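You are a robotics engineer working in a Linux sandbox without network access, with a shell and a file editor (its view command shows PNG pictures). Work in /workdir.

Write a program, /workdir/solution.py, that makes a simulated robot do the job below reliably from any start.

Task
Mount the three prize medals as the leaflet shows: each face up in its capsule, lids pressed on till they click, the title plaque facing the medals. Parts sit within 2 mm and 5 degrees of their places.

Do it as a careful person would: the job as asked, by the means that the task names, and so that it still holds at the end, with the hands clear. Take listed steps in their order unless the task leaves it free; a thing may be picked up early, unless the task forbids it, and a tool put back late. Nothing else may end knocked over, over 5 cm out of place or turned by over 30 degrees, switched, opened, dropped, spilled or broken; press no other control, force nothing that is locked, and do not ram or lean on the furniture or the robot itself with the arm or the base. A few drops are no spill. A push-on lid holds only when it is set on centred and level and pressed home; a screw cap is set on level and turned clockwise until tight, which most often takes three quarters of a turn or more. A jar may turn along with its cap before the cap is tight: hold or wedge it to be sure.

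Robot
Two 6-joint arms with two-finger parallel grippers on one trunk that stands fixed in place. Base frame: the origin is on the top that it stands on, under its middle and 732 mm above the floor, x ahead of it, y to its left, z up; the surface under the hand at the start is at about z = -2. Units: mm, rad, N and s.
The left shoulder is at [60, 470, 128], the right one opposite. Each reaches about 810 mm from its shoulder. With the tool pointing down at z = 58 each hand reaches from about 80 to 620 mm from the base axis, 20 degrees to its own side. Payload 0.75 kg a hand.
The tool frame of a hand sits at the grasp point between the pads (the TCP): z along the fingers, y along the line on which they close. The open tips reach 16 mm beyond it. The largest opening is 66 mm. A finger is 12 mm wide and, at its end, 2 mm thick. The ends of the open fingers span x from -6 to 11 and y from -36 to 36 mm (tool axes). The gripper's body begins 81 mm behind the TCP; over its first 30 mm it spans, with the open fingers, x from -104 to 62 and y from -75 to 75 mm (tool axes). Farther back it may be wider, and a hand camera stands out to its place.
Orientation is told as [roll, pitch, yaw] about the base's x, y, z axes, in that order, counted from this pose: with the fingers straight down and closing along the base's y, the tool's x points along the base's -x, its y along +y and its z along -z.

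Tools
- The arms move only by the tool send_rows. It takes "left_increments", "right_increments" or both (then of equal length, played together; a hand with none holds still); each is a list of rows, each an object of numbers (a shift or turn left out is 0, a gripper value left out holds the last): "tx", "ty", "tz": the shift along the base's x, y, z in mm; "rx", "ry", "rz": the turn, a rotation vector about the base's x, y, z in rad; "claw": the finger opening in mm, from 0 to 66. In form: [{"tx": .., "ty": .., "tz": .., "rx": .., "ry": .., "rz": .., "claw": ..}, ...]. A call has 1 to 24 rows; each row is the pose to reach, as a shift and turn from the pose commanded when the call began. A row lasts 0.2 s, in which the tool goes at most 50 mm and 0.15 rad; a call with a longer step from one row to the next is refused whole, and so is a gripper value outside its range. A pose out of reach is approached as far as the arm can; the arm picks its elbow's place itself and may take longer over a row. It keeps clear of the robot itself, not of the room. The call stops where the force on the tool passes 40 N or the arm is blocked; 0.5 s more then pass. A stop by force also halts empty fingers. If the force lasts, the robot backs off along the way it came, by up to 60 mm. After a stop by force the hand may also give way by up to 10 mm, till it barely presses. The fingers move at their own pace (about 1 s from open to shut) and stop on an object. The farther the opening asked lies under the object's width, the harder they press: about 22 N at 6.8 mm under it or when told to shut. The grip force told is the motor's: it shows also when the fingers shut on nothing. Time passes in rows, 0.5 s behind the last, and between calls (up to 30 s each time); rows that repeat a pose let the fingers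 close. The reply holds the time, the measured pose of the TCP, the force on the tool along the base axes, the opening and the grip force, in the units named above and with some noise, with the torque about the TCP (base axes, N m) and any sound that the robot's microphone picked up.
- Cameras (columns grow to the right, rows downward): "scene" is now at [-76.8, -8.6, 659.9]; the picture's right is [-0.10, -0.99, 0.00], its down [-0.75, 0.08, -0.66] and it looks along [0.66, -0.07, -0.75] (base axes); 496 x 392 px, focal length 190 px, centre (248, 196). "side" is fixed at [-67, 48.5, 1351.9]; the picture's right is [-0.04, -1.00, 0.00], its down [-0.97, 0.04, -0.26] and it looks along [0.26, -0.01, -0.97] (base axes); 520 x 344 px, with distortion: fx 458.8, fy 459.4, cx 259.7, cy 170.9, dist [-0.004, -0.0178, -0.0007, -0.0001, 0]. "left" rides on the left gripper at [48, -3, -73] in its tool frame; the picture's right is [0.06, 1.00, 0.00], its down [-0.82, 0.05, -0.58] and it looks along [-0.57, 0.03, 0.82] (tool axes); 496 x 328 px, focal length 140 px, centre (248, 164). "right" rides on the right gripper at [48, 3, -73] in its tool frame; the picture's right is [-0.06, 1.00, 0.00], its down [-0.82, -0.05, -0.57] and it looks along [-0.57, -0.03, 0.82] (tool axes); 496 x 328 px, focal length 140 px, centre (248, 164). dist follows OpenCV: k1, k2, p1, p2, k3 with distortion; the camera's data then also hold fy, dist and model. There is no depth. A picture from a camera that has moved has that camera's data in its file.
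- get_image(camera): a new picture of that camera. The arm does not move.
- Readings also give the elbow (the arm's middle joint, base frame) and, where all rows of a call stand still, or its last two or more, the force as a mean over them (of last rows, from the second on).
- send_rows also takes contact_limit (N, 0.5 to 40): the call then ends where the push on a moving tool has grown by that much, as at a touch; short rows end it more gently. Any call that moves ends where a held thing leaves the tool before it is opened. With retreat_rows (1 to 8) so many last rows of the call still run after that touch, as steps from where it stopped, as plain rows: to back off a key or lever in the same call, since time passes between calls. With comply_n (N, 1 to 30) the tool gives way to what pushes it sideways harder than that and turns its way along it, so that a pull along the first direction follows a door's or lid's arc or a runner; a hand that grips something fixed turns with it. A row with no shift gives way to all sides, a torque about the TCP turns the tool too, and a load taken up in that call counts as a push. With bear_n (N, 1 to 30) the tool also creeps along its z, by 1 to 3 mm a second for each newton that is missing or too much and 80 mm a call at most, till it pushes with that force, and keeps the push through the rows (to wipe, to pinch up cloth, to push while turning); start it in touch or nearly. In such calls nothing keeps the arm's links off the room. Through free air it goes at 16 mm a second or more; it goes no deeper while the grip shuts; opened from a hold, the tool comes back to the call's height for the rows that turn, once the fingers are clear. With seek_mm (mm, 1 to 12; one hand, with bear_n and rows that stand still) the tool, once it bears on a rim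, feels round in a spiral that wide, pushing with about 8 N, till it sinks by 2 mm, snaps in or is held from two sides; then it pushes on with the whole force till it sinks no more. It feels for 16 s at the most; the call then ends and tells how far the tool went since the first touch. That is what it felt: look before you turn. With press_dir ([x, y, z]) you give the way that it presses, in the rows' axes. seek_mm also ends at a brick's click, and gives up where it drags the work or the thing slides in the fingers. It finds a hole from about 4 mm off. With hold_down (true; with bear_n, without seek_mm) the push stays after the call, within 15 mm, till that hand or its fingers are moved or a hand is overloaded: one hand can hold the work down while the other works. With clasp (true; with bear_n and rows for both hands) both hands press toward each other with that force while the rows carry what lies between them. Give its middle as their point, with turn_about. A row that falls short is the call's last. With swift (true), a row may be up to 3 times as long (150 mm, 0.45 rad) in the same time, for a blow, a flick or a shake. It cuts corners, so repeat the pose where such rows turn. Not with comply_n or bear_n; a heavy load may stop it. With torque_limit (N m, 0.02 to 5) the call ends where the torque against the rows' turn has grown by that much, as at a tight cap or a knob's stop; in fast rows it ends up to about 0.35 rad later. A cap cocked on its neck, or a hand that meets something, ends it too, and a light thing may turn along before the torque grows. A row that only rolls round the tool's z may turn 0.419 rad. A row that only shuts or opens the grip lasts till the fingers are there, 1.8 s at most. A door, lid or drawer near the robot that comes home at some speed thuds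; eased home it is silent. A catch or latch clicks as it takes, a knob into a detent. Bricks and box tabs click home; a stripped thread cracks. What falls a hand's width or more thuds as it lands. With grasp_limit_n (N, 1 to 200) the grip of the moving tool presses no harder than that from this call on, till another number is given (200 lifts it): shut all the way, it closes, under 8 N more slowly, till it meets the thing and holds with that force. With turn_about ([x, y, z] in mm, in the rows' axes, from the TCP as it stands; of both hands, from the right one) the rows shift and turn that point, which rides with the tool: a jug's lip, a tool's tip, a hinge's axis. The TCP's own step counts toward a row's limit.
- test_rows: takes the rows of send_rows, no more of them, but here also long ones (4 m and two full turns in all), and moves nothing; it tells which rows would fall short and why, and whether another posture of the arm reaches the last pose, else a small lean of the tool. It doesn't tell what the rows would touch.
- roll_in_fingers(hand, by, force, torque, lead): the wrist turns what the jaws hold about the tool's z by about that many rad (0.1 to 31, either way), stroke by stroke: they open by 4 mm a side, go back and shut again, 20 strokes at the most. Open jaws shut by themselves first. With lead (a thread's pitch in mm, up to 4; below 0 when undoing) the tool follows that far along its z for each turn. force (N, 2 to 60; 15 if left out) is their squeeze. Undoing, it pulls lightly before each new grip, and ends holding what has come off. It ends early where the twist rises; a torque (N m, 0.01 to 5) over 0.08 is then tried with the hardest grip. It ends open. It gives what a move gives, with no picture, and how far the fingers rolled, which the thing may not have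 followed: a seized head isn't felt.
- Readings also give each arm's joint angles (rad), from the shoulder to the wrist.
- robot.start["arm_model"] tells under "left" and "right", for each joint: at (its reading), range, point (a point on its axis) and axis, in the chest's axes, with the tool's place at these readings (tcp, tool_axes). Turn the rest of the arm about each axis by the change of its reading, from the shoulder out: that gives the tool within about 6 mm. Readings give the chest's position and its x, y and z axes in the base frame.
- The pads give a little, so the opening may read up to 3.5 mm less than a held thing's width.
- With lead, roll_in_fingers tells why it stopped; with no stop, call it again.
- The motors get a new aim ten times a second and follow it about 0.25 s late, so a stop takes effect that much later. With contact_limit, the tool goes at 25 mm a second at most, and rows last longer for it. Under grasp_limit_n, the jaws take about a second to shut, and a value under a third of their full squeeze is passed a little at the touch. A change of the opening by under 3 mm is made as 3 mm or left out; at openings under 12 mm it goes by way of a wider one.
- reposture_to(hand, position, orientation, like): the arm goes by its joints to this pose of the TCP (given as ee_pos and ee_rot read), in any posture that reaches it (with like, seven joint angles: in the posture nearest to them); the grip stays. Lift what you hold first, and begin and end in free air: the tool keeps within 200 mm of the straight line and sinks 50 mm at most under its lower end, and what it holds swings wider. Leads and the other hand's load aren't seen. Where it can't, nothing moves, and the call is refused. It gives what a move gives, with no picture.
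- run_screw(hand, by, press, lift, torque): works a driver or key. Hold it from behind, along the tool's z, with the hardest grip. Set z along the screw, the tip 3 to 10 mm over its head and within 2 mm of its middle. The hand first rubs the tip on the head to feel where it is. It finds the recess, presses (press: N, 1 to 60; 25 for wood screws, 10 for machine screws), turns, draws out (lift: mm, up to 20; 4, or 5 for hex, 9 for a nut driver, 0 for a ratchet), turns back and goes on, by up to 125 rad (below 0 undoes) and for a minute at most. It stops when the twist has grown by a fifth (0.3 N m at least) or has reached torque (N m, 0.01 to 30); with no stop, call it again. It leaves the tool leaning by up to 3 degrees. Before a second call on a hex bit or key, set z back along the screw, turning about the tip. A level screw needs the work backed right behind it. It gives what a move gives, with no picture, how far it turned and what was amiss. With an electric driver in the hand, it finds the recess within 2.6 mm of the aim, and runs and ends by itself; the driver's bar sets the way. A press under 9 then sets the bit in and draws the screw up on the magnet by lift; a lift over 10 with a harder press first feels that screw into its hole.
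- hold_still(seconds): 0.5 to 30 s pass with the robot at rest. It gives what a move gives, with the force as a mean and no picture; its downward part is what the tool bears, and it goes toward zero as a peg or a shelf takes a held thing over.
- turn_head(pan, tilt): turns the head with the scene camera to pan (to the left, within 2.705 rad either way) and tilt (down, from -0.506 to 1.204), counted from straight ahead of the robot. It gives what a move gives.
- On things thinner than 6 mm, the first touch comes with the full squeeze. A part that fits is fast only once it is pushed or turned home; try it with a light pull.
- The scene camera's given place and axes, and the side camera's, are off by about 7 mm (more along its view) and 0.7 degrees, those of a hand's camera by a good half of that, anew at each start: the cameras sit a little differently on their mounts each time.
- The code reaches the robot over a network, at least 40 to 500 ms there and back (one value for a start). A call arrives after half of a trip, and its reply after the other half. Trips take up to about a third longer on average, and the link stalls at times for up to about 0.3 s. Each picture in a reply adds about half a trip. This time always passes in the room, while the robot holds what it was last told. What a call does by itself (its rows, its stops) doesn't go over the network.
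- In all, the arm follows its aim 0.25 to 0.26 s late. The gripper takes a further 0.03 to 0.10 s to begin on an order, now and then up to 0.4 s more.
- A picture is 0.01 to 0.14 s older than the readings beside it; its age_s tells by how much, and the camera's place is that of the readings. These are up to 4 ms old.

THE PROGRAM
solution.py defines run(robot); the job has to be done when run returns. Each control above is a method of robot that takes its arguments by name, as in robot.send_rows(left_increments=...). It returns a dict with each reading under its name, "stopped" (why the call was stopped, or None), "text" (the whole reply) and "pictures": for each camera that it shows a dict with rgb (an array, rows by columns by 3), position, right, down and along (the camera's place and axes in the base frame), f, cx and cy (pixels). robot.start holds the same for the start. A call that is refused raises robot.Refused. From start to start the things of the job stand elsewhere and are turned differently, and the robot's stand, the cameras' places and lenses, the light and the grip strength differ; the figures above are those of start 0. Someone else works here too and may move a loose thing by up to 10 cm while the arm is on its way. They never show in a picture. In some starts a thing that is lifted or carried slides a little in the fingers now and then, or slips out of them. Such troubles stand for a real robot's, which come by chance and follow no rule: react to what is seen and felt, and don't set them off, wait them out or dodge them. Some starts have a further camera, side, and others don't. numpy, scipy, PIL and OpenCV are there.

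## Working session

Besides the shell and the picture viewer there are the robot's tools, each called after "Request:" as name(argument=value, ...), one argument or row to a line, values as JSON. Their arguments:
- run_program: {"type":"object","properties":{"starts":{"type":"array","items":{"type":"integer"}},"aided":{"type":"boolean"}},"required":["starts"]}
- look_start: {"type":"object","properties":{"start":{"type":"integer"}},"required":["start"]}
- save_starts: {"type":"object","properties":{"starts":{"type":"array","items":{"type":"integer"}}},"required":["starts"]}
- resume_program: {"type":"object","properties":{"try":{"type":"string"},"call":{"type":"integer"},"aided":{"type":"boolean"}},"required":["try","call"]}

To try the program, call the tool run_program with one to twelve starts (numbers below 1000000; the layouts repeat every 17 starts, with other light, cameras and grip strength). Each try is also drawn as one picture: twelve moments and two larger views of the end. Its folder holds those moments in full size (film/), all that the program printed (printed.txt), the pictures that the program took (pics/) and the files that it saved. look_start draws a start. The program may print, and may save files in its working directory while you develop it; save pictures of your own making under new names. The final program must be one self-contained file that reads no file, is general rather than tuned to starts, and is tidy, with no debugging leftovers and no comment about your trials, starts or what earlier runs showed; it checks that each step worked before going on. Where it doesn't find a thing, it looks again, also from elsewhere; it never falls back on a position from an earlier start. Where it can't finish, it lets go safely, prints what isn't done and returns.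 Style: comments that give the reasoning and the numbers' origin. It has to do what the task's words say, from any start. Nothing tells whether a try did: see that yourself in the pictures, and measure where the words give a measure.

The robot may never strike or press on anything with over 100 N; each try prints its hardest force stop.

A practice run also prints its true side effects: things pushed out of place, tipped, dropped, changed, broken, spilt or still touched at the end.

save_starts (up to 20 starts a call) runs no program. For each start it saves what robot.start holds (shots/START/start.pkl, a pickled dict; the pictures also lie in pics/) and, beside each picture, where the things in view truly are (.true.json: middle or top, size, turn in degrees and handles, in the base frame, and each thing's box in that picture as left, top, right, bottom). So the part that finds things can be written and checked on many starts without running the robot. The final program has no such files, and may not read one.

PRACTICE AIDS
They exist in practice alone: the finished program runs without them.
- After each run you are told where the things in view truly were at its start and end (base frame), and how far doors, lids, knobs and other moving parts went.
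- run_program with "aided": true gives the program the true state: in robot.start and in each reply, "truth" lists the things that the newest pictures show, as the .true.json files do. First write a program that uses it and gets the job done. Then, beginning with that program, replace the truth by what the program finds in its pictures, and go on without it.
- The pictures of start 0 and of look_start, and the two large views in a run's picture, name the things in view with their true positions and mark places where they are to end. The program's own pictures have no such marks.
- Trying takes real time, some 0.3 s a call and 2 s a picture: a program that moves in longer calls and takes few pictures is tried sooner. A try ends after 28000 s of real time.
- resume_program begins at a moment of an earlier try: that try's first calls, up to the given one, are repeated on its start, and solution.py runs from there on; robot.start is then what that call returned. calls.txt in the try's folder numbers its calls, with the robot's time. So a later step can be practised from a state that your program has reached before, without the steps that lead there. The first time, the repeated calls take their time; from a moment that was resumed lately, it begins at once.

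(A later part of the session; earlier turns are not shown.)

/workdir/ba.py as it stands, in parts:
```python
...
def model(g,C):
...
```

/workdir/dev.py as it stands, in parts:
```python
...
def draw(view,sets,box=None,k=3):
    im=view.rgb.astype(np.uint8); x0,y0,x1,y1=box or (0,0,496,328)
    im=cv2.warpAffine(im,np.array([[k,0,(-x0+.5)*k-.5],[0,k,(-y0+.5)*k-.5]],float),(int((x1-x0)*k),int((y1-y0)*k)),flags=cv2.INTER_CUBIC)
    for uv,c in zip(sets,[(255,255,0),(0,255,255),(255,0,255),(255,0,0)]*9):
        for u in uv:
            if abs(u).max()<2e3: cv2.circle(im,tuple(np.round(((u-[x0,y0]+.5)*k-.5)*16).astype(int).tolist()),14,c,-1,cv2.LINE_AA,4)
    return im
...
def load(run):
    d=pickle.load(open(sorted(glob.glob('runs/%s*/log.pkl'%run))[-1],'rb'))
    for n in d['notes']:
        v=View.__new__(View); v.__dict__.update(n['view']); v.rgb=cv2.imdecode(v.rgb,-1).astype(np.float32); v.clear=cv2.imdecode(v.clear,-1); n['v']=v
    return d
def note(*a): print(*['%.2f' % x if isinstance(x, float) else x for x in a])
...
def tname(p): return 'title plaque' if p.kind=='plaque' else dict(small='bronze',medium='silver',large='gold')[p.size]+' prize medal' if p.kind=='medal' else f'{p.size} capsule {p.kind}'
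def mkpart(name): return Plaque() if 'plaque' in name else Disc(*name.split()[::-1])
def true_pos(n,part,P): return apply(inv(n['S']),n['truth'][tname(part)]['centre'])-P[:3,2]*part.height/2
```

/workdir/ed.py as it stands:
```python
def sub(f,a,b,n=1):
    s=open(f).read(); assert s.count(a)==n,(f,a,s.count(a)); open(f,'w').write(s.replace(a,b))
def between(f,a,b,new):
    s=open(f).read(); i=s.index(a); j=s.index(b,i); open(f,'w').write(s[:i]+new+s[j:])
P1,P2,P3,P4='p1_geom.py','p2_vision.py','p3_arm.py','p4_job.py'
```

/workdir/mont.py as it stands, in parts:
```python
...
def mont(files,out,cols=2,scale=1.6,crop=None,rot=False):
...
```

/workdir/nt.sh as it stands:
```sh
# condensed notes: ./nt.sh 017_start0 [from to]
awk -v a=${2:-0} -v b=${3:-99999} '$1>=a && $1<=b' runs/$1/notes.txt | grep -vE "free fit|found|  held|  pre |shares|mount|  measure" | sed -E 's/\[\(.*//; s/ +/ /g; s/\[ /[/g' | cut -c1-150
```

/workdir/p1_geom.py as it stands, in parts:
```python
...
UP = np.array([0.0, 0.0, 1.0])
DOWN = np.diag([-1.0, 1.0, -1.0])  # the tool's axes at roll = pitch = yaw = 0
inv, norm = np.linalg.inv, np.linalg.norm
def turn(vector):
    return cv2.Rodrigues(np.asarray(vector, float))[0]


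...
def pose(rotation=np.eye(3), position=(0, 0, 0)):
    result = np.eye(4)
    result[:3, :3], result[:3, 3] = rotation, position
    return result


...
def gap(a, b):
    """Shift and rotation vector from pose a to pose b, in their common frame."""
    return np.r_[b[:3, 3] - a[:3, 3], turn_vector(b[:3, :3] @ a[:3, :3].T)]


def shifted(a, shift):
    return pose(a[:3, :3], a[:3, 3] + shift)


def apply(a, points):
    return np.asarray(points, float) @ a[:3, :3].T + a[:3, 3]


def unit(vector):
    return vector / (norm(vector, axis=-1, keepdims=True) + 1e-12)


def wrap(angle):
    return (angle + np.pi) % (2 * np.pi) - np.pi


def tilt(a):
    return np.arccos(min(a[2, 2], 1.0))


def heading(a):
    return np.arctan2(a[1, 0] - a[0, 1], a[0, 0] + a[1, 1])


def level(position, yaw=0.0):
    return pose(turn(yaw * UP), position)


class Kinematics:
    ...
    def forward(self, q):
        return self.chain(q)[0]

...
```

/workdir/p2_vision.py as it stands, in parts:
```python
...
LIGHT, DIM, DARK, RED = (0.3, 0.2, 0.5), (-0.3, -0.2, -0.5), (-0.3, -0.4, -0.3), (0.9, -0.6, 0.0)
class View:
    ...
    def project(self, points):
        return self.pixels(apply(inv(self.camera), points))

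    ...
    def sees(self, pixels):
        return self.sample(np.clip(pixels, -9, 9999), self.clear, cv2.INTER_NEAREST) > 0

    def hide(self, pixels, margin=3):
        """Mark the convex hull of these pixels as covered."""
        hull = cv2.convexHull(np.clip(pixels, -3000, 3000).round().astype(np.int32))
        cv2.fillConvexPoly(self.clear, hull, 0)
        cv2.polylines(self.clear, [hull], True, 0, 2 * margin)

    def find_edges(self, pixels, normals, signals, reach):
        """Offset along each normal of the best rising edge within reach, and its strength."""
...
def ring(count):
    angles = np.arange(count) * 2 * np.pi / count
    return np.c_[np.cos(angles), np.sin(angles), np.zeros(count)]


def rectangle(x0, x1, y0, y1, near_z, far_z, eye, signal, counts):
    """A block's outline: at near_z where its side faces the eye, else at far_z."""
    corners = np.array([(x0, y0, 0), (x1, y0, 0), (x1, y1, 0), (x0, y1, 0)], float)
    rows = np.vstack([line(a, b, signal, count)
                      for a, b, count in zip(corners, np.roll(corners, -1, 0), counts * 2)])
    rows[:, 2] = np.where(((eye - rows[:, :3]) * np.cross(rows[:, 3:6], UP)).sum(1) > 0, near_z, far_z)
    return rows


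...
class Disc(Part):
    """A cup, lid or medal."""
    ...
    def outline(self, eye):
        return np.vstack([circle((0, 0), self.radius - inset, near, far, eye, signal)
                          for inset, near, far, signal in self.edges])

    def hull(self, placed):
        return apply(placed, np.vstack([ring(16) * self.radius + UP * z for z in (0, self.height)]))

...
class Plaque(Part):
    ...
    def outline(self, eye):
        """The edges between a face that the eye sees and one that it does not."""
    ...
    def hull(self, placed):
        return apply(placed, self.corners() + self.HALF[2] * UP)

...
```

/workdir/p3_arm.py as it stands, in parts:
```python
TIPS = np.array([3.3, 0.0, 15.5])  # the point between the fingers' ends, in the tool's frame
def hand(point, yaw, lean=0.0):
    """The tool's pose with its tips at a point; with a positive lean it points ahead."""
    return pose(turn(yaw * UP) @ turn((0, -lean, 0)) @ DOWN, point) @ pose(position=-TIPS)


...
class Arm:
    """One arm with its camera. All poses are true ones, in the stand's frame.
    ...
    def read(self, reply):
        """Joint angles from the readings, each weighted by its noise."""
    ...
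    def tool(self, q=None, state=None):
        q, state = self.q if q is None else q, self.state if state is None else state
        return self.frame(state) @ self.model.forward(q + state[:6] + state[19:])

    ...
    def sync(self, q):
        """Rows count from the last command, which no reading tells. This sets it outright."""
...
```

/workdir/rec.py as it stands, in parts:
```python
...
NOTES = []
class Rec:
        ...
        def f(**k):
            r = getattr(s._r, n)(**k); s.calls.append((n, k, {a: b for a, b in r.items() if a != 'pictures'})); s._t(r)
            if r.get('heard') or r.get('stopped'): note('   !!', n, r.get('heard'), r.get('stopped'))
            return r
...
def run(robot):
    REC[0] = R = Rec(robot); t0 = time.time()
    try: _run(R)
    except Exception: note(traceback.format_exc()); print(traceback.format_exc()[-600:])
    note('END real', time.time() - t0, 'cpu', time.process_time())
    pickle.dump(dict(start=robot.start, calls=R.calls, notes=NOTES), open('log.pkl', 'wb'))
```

View /workdir/v/a.png

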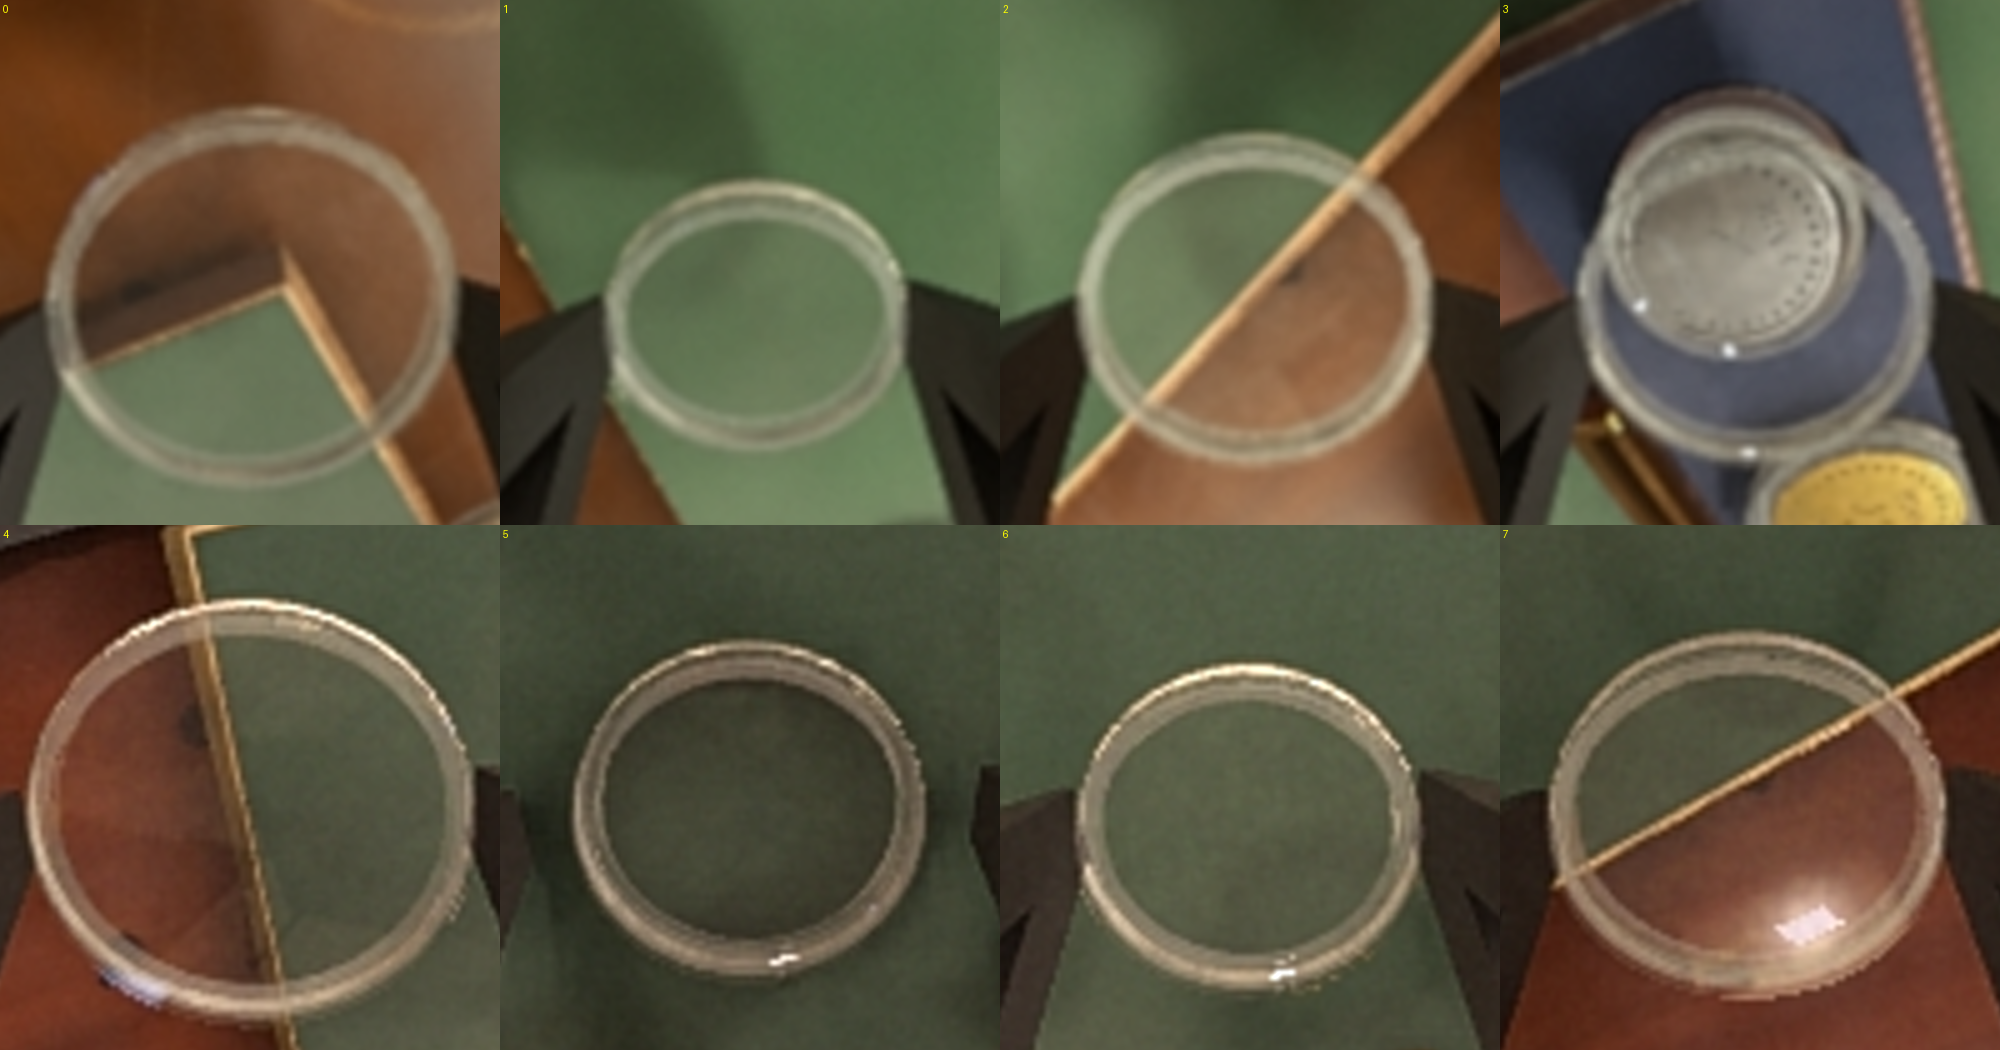

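```bash
cd /workdir && grep mount runs/017*/notes.txt; cat > t2.py <<'E'
exec(open('dev.py').read())
ims=[]
for r,ns in (('017_start0',(303,305,267,429)),('017_start1',(356,360,362,400))):
    d=load(r)
    for n in d['notes']:
        if n['tag']=='pre': pre=n
        if n['n'] in ns and n['tag'] in('held','pre'):
            v=n['v']; print(v.f)
            if n['held']:
                name=n['held'][0][0]; P=v.tool@inv(pre['v'].tool)@pre['poses'][name]
            else: name='small lid'; P=n['poses'][name]
            p=mkpart(name); P=pose(P[:3,:3],true_pos(n,p,P)); R=p.radius
            ims.append(draw(v,[v.project(apply(P,ring(40)*r+UP*z)) for r,z in ((R,0),(R,9),(R-3.5,9))],(198,80,298,185),5))
mont(ims,'v/a.png',4,1)
E
python3 t2.py | sort | uniq
```

```text
runs/017_start0/notes.txt:13 left mount 0.92 [-1.3 -1.1  5.1]
runs/017_start0/notes.txt:24 right mount 0.81 [-1.3  0.7 -3.9]
runs/017_start1/notes.txt:13 left mount 0.89 [ 2.4 -0.7 -7. ]
runs/017_start1/notes.txt:24 right mount 0.75 [-0.4  2.8  9. ]
140.5
```

View /workdir/v/a.png

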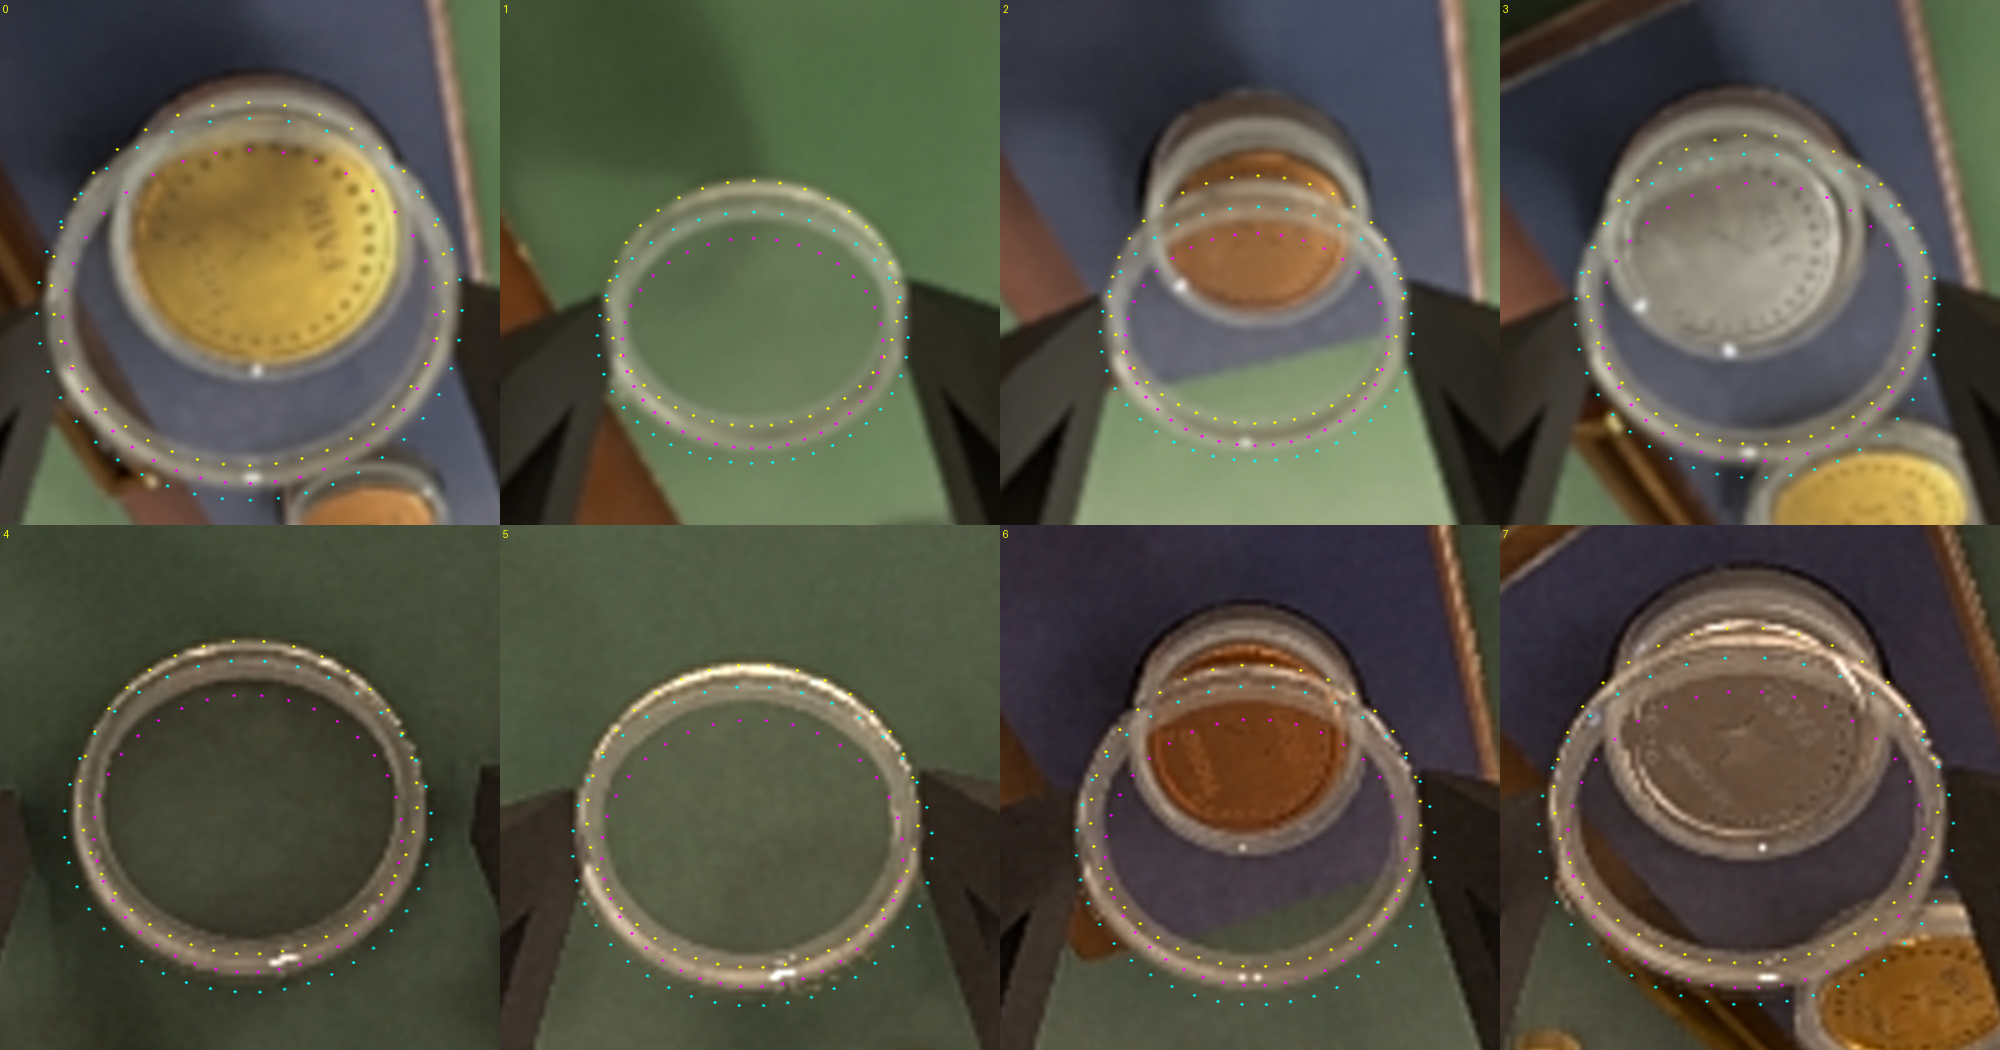

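```bash
cd /workdir && cat > ba4.py <<'E'
exec(open('dev.py').read())
import sys
kind=sys.argv[1]; items=[]
for r in sys.argv[2:]:
    d=load(r); cnt=0
    for n in d['notes']:
        v=n['v']
        if n['tag']=='pre': pre=n; cnt=0
        if n['tag']=='held' and n['held'] and kind in n['held'][0][0]:
            name=n['held'][0][0]; cnt+=1
            if cnt>4: continue
            p=mkpart(name); P=v.tool@inv(pre['v'].tool)@pre['poses'][name]; P=pose(P[:3,:3],true_pos(n,p,P))
            if abs(tilt(P)*57.3-n['truth'][tname(p)]['tilt'])>2: continue
            if cnt>1 and kind=='lid':
                c=mkpart(name.replace('lid','cup')); v.hide(v.project(c.hull(n['poses'][c.name])),2)
            items.append((v,p,P,.5 if cnt>1 else 1.))
        elif n['tag'] in('measure','pre'):
            for name,P in n['poses'].items():
                if kind in name and P is not None and tilt(P)<.08 and P[2,3]<12 and norm(P[:3,3]-v.camera[:3,3])<190:
                    p=mkpart(name); P=level(true_pos(n,p,np.eye(4)))
                    if n['truth'][tname(p)]['tilt']<2 and v.sees(v.project(P[None,:3,3]))[0]: items.append((v,p,P,.8))
print(len(items))
E0={'lid':[(2.4,6.5,0.,DIM),(0.2,0.,5.5,LIGHT)]}.get(kind,Disc.EDGES[kind]); m=3*len(E0); N=len(items)
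def edges(x): return [(e[0]+x[3*i],e[1]+x[3*i+1],e[2]+x[3*i+2],e[3]) for i,e in enumerate(E0)]
x=np.zeros(m+3*N); sig=np.r_[np.full(m,3.),np.repeat([it[3] for it in items],3)]
for it,reach in enumerate((3,2,2,2,2)):
    J=[];O=[];W=[];G=[]
    for k,(v,p,P,s) in enumerate(items):
        def pts(x):
            p.edges=edges(x); Q=shifted(P,x[m+3*k:m+3*k+3]); rows=p.outline(apply(inv(Q),v.camera[:3,3])); return v.project(apply(Q,rows[:,:3])),rows,Q
        u,rows,Q=pts(x); t=unit(v.project(apply(Q,rows[:,:3]+.1*rows[:,3:6]))-u); nn=np.c_[t[:,1],-t[:,0]]; ok=v.sees(u)
        if ok.sum()<10: continue
        o,s_=v.find_edges(u,nn,rows[:,6:],reach); j=np.zeros((len(u),len(x)))
        for i in list(range(m))+list(range(m+3*k,m+3*k+3)):
            y=x.copy(); y[i]+=1e-4; j[:,i]=((pts(y)[0]-u)*nn).sum(1)*1e4
        j[abs(j).max(1)>20]=0
        J.append(j[ok]);O.append(o[ok]);W.append(s_[ok]>.025);G.append((abs(o[ok])<.8)&W[-1])
    J,O,W=np.vstack(J),np.concatenate(O),np.concatenate(W); dx=np.zeros(len(x))
    for w in (2,1,.6,.6):
        ww=W/(1+((O-J@dx)/w)**2)**2/.25; H=(J.T*ww)@J+np.diag(1/sig**2); dx=np.linalg.solve(H,(J.T*ww)@O-x/sig**2)
    x+=dx
print([np.round(e[:3],2) for e in edges(x)],np.sqrt(np.diag(inv(H))[:m]),'share',np.round([g.mean() for g in G],2))
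print('pos rms',np.sqrt((x[m:].reshape(-1,3)**2).mean(0)),x[m:].reshape(-1,3).mean(0))
E
for k in lid cup medal; do python3 ba4.py $k 017_start0 017_start1; done; python3 ba4.py lid 017_start0 | head -2;  python3 ba4.py lid 017_start1 | head -2
```

```text
36
[array([2.81, 5.5 , 0.51]), array([-0.13,  0.76,  5.24])] [0.05 0.21 0.2  0.05 0.22 0.2 ] share [0.92 0.98 0.98 1.   0.98 0.93 0.98 0.98 0.98 0.81 0.85 0.85 0.89 0.89 0.97 0.98 0.99 0.84 0.84 0.75 0.93 0.91 0.96 0.94 0.91 0.92 0.86 0.99 0.98 0.94 0.95 0.93 0.96
 0.83 0.97 1.  ]
pos rms [0.4  0.49 0.37] [-0.1  -0.09  0.01]
44
[array([ 2.53, 15.81, 11.03]), array([ 0.18, 11.21, 16.68])] [0.04 0.2  0.2  0.05 0.21 0.19] share [1.   0.98 0.95 0.93 0.94 0.92 0.89 0.89 1.   1.   0.97 0.96 0.88 0.94 0.93 0.93 1.   0.97 0.95 0.98 0.97 0.97 0.96 1.   0.95 1.   0.97 0.96 0.95 0.94 0.95 0.36 0.91
 0.93 0.96 1.   1.   0.99 0.99 0.95 0.31 0.93 0.88 0.88]
pos rms [0.43 0.77 0.73] [-0.07  0.26 -0.04]
58
[array([-0.13,  3.5 ,  3.28])] [0.04 0.17 0.17] share [1.   1.   0.92 0.88 0.92 1.   0.96 0.94 0.9  1.   0.78 0.81 0.72 0.98 0.92 0.88 1.   0.96 0.94 0.88 0.97 1.   1.   0.94 0.96 0.92 0.92 0.97 0.94 0.96 0.96 1.   0.92
 0.96 0.96 0.93 0.98 0.93 1.   0.89 0.87 0.98 1.   0.96 0.98 1.   0.97 0.94 1.   0.55 1.   1.   0.92 0.94 0.97 0.71 0.88 0.91]
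pos rms [0.45 0.44 0.73] [-0.11 -0.09 -0.2 ]
24
[array([2.87, 5.6 , 0.61]), array([-0.1 ,  0.92,  5.55])] [0.06 0.25 0.25 0.06 0.27 0.24] share [0.88 1.   0.98 1.   0.98 0.89 0.98 0.98 0.98 0.84 0.83 0.83 0.86 0.89 0.97 0.98 0.96 0.91 0.86 0.73 0.94 0.89 0.94 0.92]
12
[array([2.77, 5.  , 0.33]), array([-0.19,  0.72,  4.61])] [0.08 0.44 0.35 0.09 0.52 0.34] share [0.96 0.95 0.86 0.99 0.99 0.98 0.96 0.96 0.96 0.82 0.97 0.98]
```

```bash
cd /workdir && python3 - <<'E'
from ed import *
between(P2,'    EDGES = {','    YAW_SIGMA = 0.001','''    EDGES = {"cup": [(2.55, 15.9, 11.2, DIM), (0.2, 11.2, 16.8, LIGHT)],
             "lid": [(2.8, 5.5, 0.5, DIM), (-0.1, 0.7, 5.3, LIGHT)],
             "medal": [(-0.1, 3.5, 3.4, RED)]}
''')
E
cat > t2.py <<'E'
exec(open('dev.py').read())
for r in ('016','017_start0','017_start1'):
    d=load(r)
    for k in ('gold','bronze','silver'):
        o=[];last=None
        for i,c in enumerate(d['calls']):
            for t in c[2].get('truth') or []:
                if t['name']==k+' prize medal' and t['yaw']!=last: o.append('%d:%d'%(i+1,t['yaw'])); last=t['yaw']
        print(r,k,' '.join(o))
E
python3 t2.py; grep -hE "  pre |grip" runs/017_start1/notes.txt | awk '$1>140 && $1<255' | sed 's/miss.*//'
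```

```text
016 gold 1:-96 170:-95 172:-96
016 bronze 1:-96 204:-95 205:-93
016 silver 1:-96 222:-97 233:-103
017_start0 gold 1:-96 125:-94 150:-93 153:-94 157:-93 159:-94 165:-96 277:-95 289:-96
017_start0 bronze 1:-96 200:-93 321:-92 339:-93 341:-94 345:-99 359:-98 366:-97 369:-104
017_start0 silver 1:-96 223:-97 238:-96 239:-95 437:-96 448:-97 450:-96
017_start1 gold 1:-92 151:-85 160:-84 325:-83 327:-84 336:-83
017_start1 bronze 1:-92 215:-91 220:-92 231:-95 369:-93 370:-95 372:-96
017_start1 silver 1:-92 251:-88 265:-85 406:-83 408:-82
145   pre [ 0.2  0.7 -0.4] 0.92 err [-1.2 -0.1 -1.5] 
147   pre [-0.3 -0.4  0.1] 0.98 err [ 1.1 -0.7  1.2] 
149   pre [ 0.3  0.2 -0.3] 0.94 err [-0.2 -0.4  0.5] 
151   grip 44.20 jump [-0.3 -0.1  0.2]
210   pre [ 0.1  0.1 -0.5] 0.98 err [ 0.2 -0.4  0.5] 
212   grip 30.50 jump [ 0.  -0.3 -0.4]
247   pre [-0.3 -0.3 -0.2] 0.94 err [-0.1 -0.4 -0.9] 
249   pre [ 0.2  0.2 -0. ] 1.00 err [-0.  -1.1  0. ] 
251   grip 37.20 jump [0.1 0.4 0.2]
```

```bash
cd /workdir; f() { awk -v a=$2 -v b=$3 '$1>=a && $1<=b' runs/$1/notes.txt | grep -vE "free fit|shares" | sed -E 's/ +/ /g; s/\[ /[/g; s/trim.*//' | cut -c1-170; }; f 017_start1 24 32 | grep -vE "found (small|medium|large) (medal|lid)"; echo; f 017_start1 274 316;  cat > t2.py <<'E'
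import pickle
d=pickle.load(open('runs/017_start1/log.pkl','rb'))
for n in (281,283,296,301):
    c=d['calls'][n-1]; t=c[2]['text']; print(n,c[0],c[2].get('right_joint angles'),c[2].get('right_ee_pos'),c[2].get('right_force'),[l for l in t.split('\n') if not l.startswith(('left_','right_','clock','chest','head','truth'))])
print(d['start']['arm_model']['right']['range'])
E
python3 t2.py | cut -c1-500
```

```text
24 right mount 0.75 [-0.4 2.8 9. ]
24 right [-0.5 -0.3 0.4 4.8 0.2 -1.5] [-1.6 -0.7 0. ] [[(128, 135), (58, 60)], [(90, 98), (37, 39)], [(104, 107), (29, 33)], [(153, 190), (24, 28)], [(0, 0), (45, 46)]]
24 found large cup 0.39 0.99 at [60.2 256.3 2.7] t1.9 TRUE [61.1 257.4 -0.1] t0
24 found title plaque 0.28 0.55 at [135.2 215.9 -3.5] t1.1 TRUE [133.2 214.9 0.4] t0 y0
24 found medium cup 0.27 0.87 at [-17.9 314.9 -2.1] t29.9 TRUE [-18.9 315.6 -3. ] t29
24 found small cup 0.23 0.91 at [-92.5 271.6 -3.3] t25.0 TRUE [-93.6 272.1 -6.3] t25
24 PLAN large cup 0.33 left yaw -45.14 lean 0.12 direct True
27 measure 1.00 96 at [61.6 257.2 -0.5] t0.0 TRUE [61.4 257.5 -0.1] t0 [(2, 5), (37, 38)]
30 measure 0.20 19 at [61.4 255.5 -0.3] t0.0 TRUE [-7.5 253.2 -0.1] t0 [(0, 0), (14, 14)]
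30 found large cup 0.29 0.52 at [-5.3 253.9 0.6] t3.4 TRUE [-7. 253.1 -0.1] t0
30 TROUBLE large cup Trouble('it is not where it was')
30 PLAN large cup 0.37 left yaw -67.42 lean 0.12 direct True

274 after at [-10.4 -78.6 27.7] t0.0 TRUE [-10.3 -79.1 27.9] t0 y7 board [-0.3 -1. ] 0.01
274 PLAN large lid 0.35 right yaw -7.52 lean 0.00 direct True
276 measure 0.99 95 at [-46.5 -316.7 -4.1] t20.6 TRUE [-46.2 -318.9 -2.8] t22 [(27, 30), (47, 47)]
279 measure 0.83 159 at [-46.2 -317.2 -5.9] t21.6 TRUE [-46.2 -318.8 -2.8] t22 [(11, 11), (26, 27)]
281 pre [-0. -0.3 -0. ] 0.96 err [1.1 3.6 10.4] miss [4.6 54.4 18.7 40.1 -55.6 -53.6] 
283 pre [-0.1 -0. 0.1] 0.96 err [0.2 5.2 12.3] miss [-0.9 60.8 24.3 43.4 -72.3 -61.3] 
285 pre [-0.1 -0.1 0.1] 0.97 err [-0.5 4.6 10.8] miss [1.6 55.5 20.7 37.3 -67.1 -47.2] 
287 pre [-0.1 0.1 -0.1] 0.96 err [-0. 3.2 10.1] miss [2.4 53.3 16.2 35.7 -56.8 -52.8] 
289 pre [-0. -0. 0.1] 0.95 err [-1.2 2.8 8.3] miss [-0.8 50.3 11.3 34.5 -50.7 -46.5] 
291 pre [0.1 -0. -0.1] 0.95 err [-0.8 1.4 5.7] miss [-1.5 32.6 7.8 27.7 -33.1 -39.8] 
293 pre [-0.1 -0.1 -0.1] 0.96 err [-0.5 0.8 4.5] miss [1.1 26.7 5. 20.8 -23.1 -25. ] 
295 pre [0.5 -0.6 0.2] 0.95 err [-1.3 2.3 4.6] miss [0.2 27. 8.3 19.3 -30.1 -21.8] 
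295 TROUBLE large lid Trouble('the hand does not come to rest round it')
295 PLAN large lid 0.47 right yaw -51.14 lean 0.00 direct True
296 TROUBLE large lid Trouble('the arm fell short')
298 PLAN large lid 0.47 right yaw -51.14 lean 0.00 direct True
300 measure 0.97 93 at [-45.8 -317.3 -4.3] t19.2 TRUE [-45.1 -319.9 -2.8] t21 [(0, 0), (22, 22)]
301 TROUBLE large lid Trouble('the arm fell short')
303 PLAN large lid 0.34 right yaw -7.93 lean 0.00 direct True
305 measure 0.99 95 at [-46.1 -317.7 -4.2] t20.6 TRUE [-45.2 -319.8 -2.8] t21 [(31, 33), (39, 39)]
308 measure 0.86 166 at [-45.8 -317.9 -6.2] t20.4 TRUE [-45.1 -319.8 -2.8] t21 [(7, 7), (26, 26)]
310 pre [0.1 -0.2 -0.3] 0.86 err [-0.3 1.2 2.1] miss [-5.1 14.9 1.1 8.5 -8.6 -11.4] 
312 pre [-0.1 -0.1 0.1] 0.92 err [-0.7 1.3 1.2] miss [-5.7 7.4 5.2 8.4 -11.6 -14.1] 
314 grip 57.10 jump [-1.9 0.7 3. ]
316 held [-0.2 0.3 23.3] [0.1 -0.4] 0.90 w 57.10 at [-44.7 -315.1 23.8] t21.1 TRUE [-44.3 -317.8 27.2] t23 [(15, 15), (29, 30)]
281 get_image None None None ['taken']
283 get_image None None None ['taken']
296 send_rows [0.101, -0.67, 0.0, 2.478, 0.335, 1.293, 0.143] [215.4, -390.6, 140.5] [-0.3, 0.1, -4.4] ["right joints allow a turn about the tool's z of: [2.793, -3.142]"]
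301 send_rows [0.087, -0.607, 0.0, 2.632, 0.332, 1.131, 0.838] [203.0, -398.4, 85.8] [0.5, 1.1, 2.8] ["right hand out of reach, approached as far as the arm can: row 1 (row 1: the arm would meet the robot's body; short by 7.0 mm and 0.017 rad)", "right joints allow a turn about the tool's z of: [2.094, 0.0]"]
[[-3.05433, 3.05433], [-1.81514, 1.22173], [0.0, 0.0], [0.03491, 3.10669], [-3.05433, 3.05433], [-1.8326, 2.19911], [-3.05433, 3.05433]]
```

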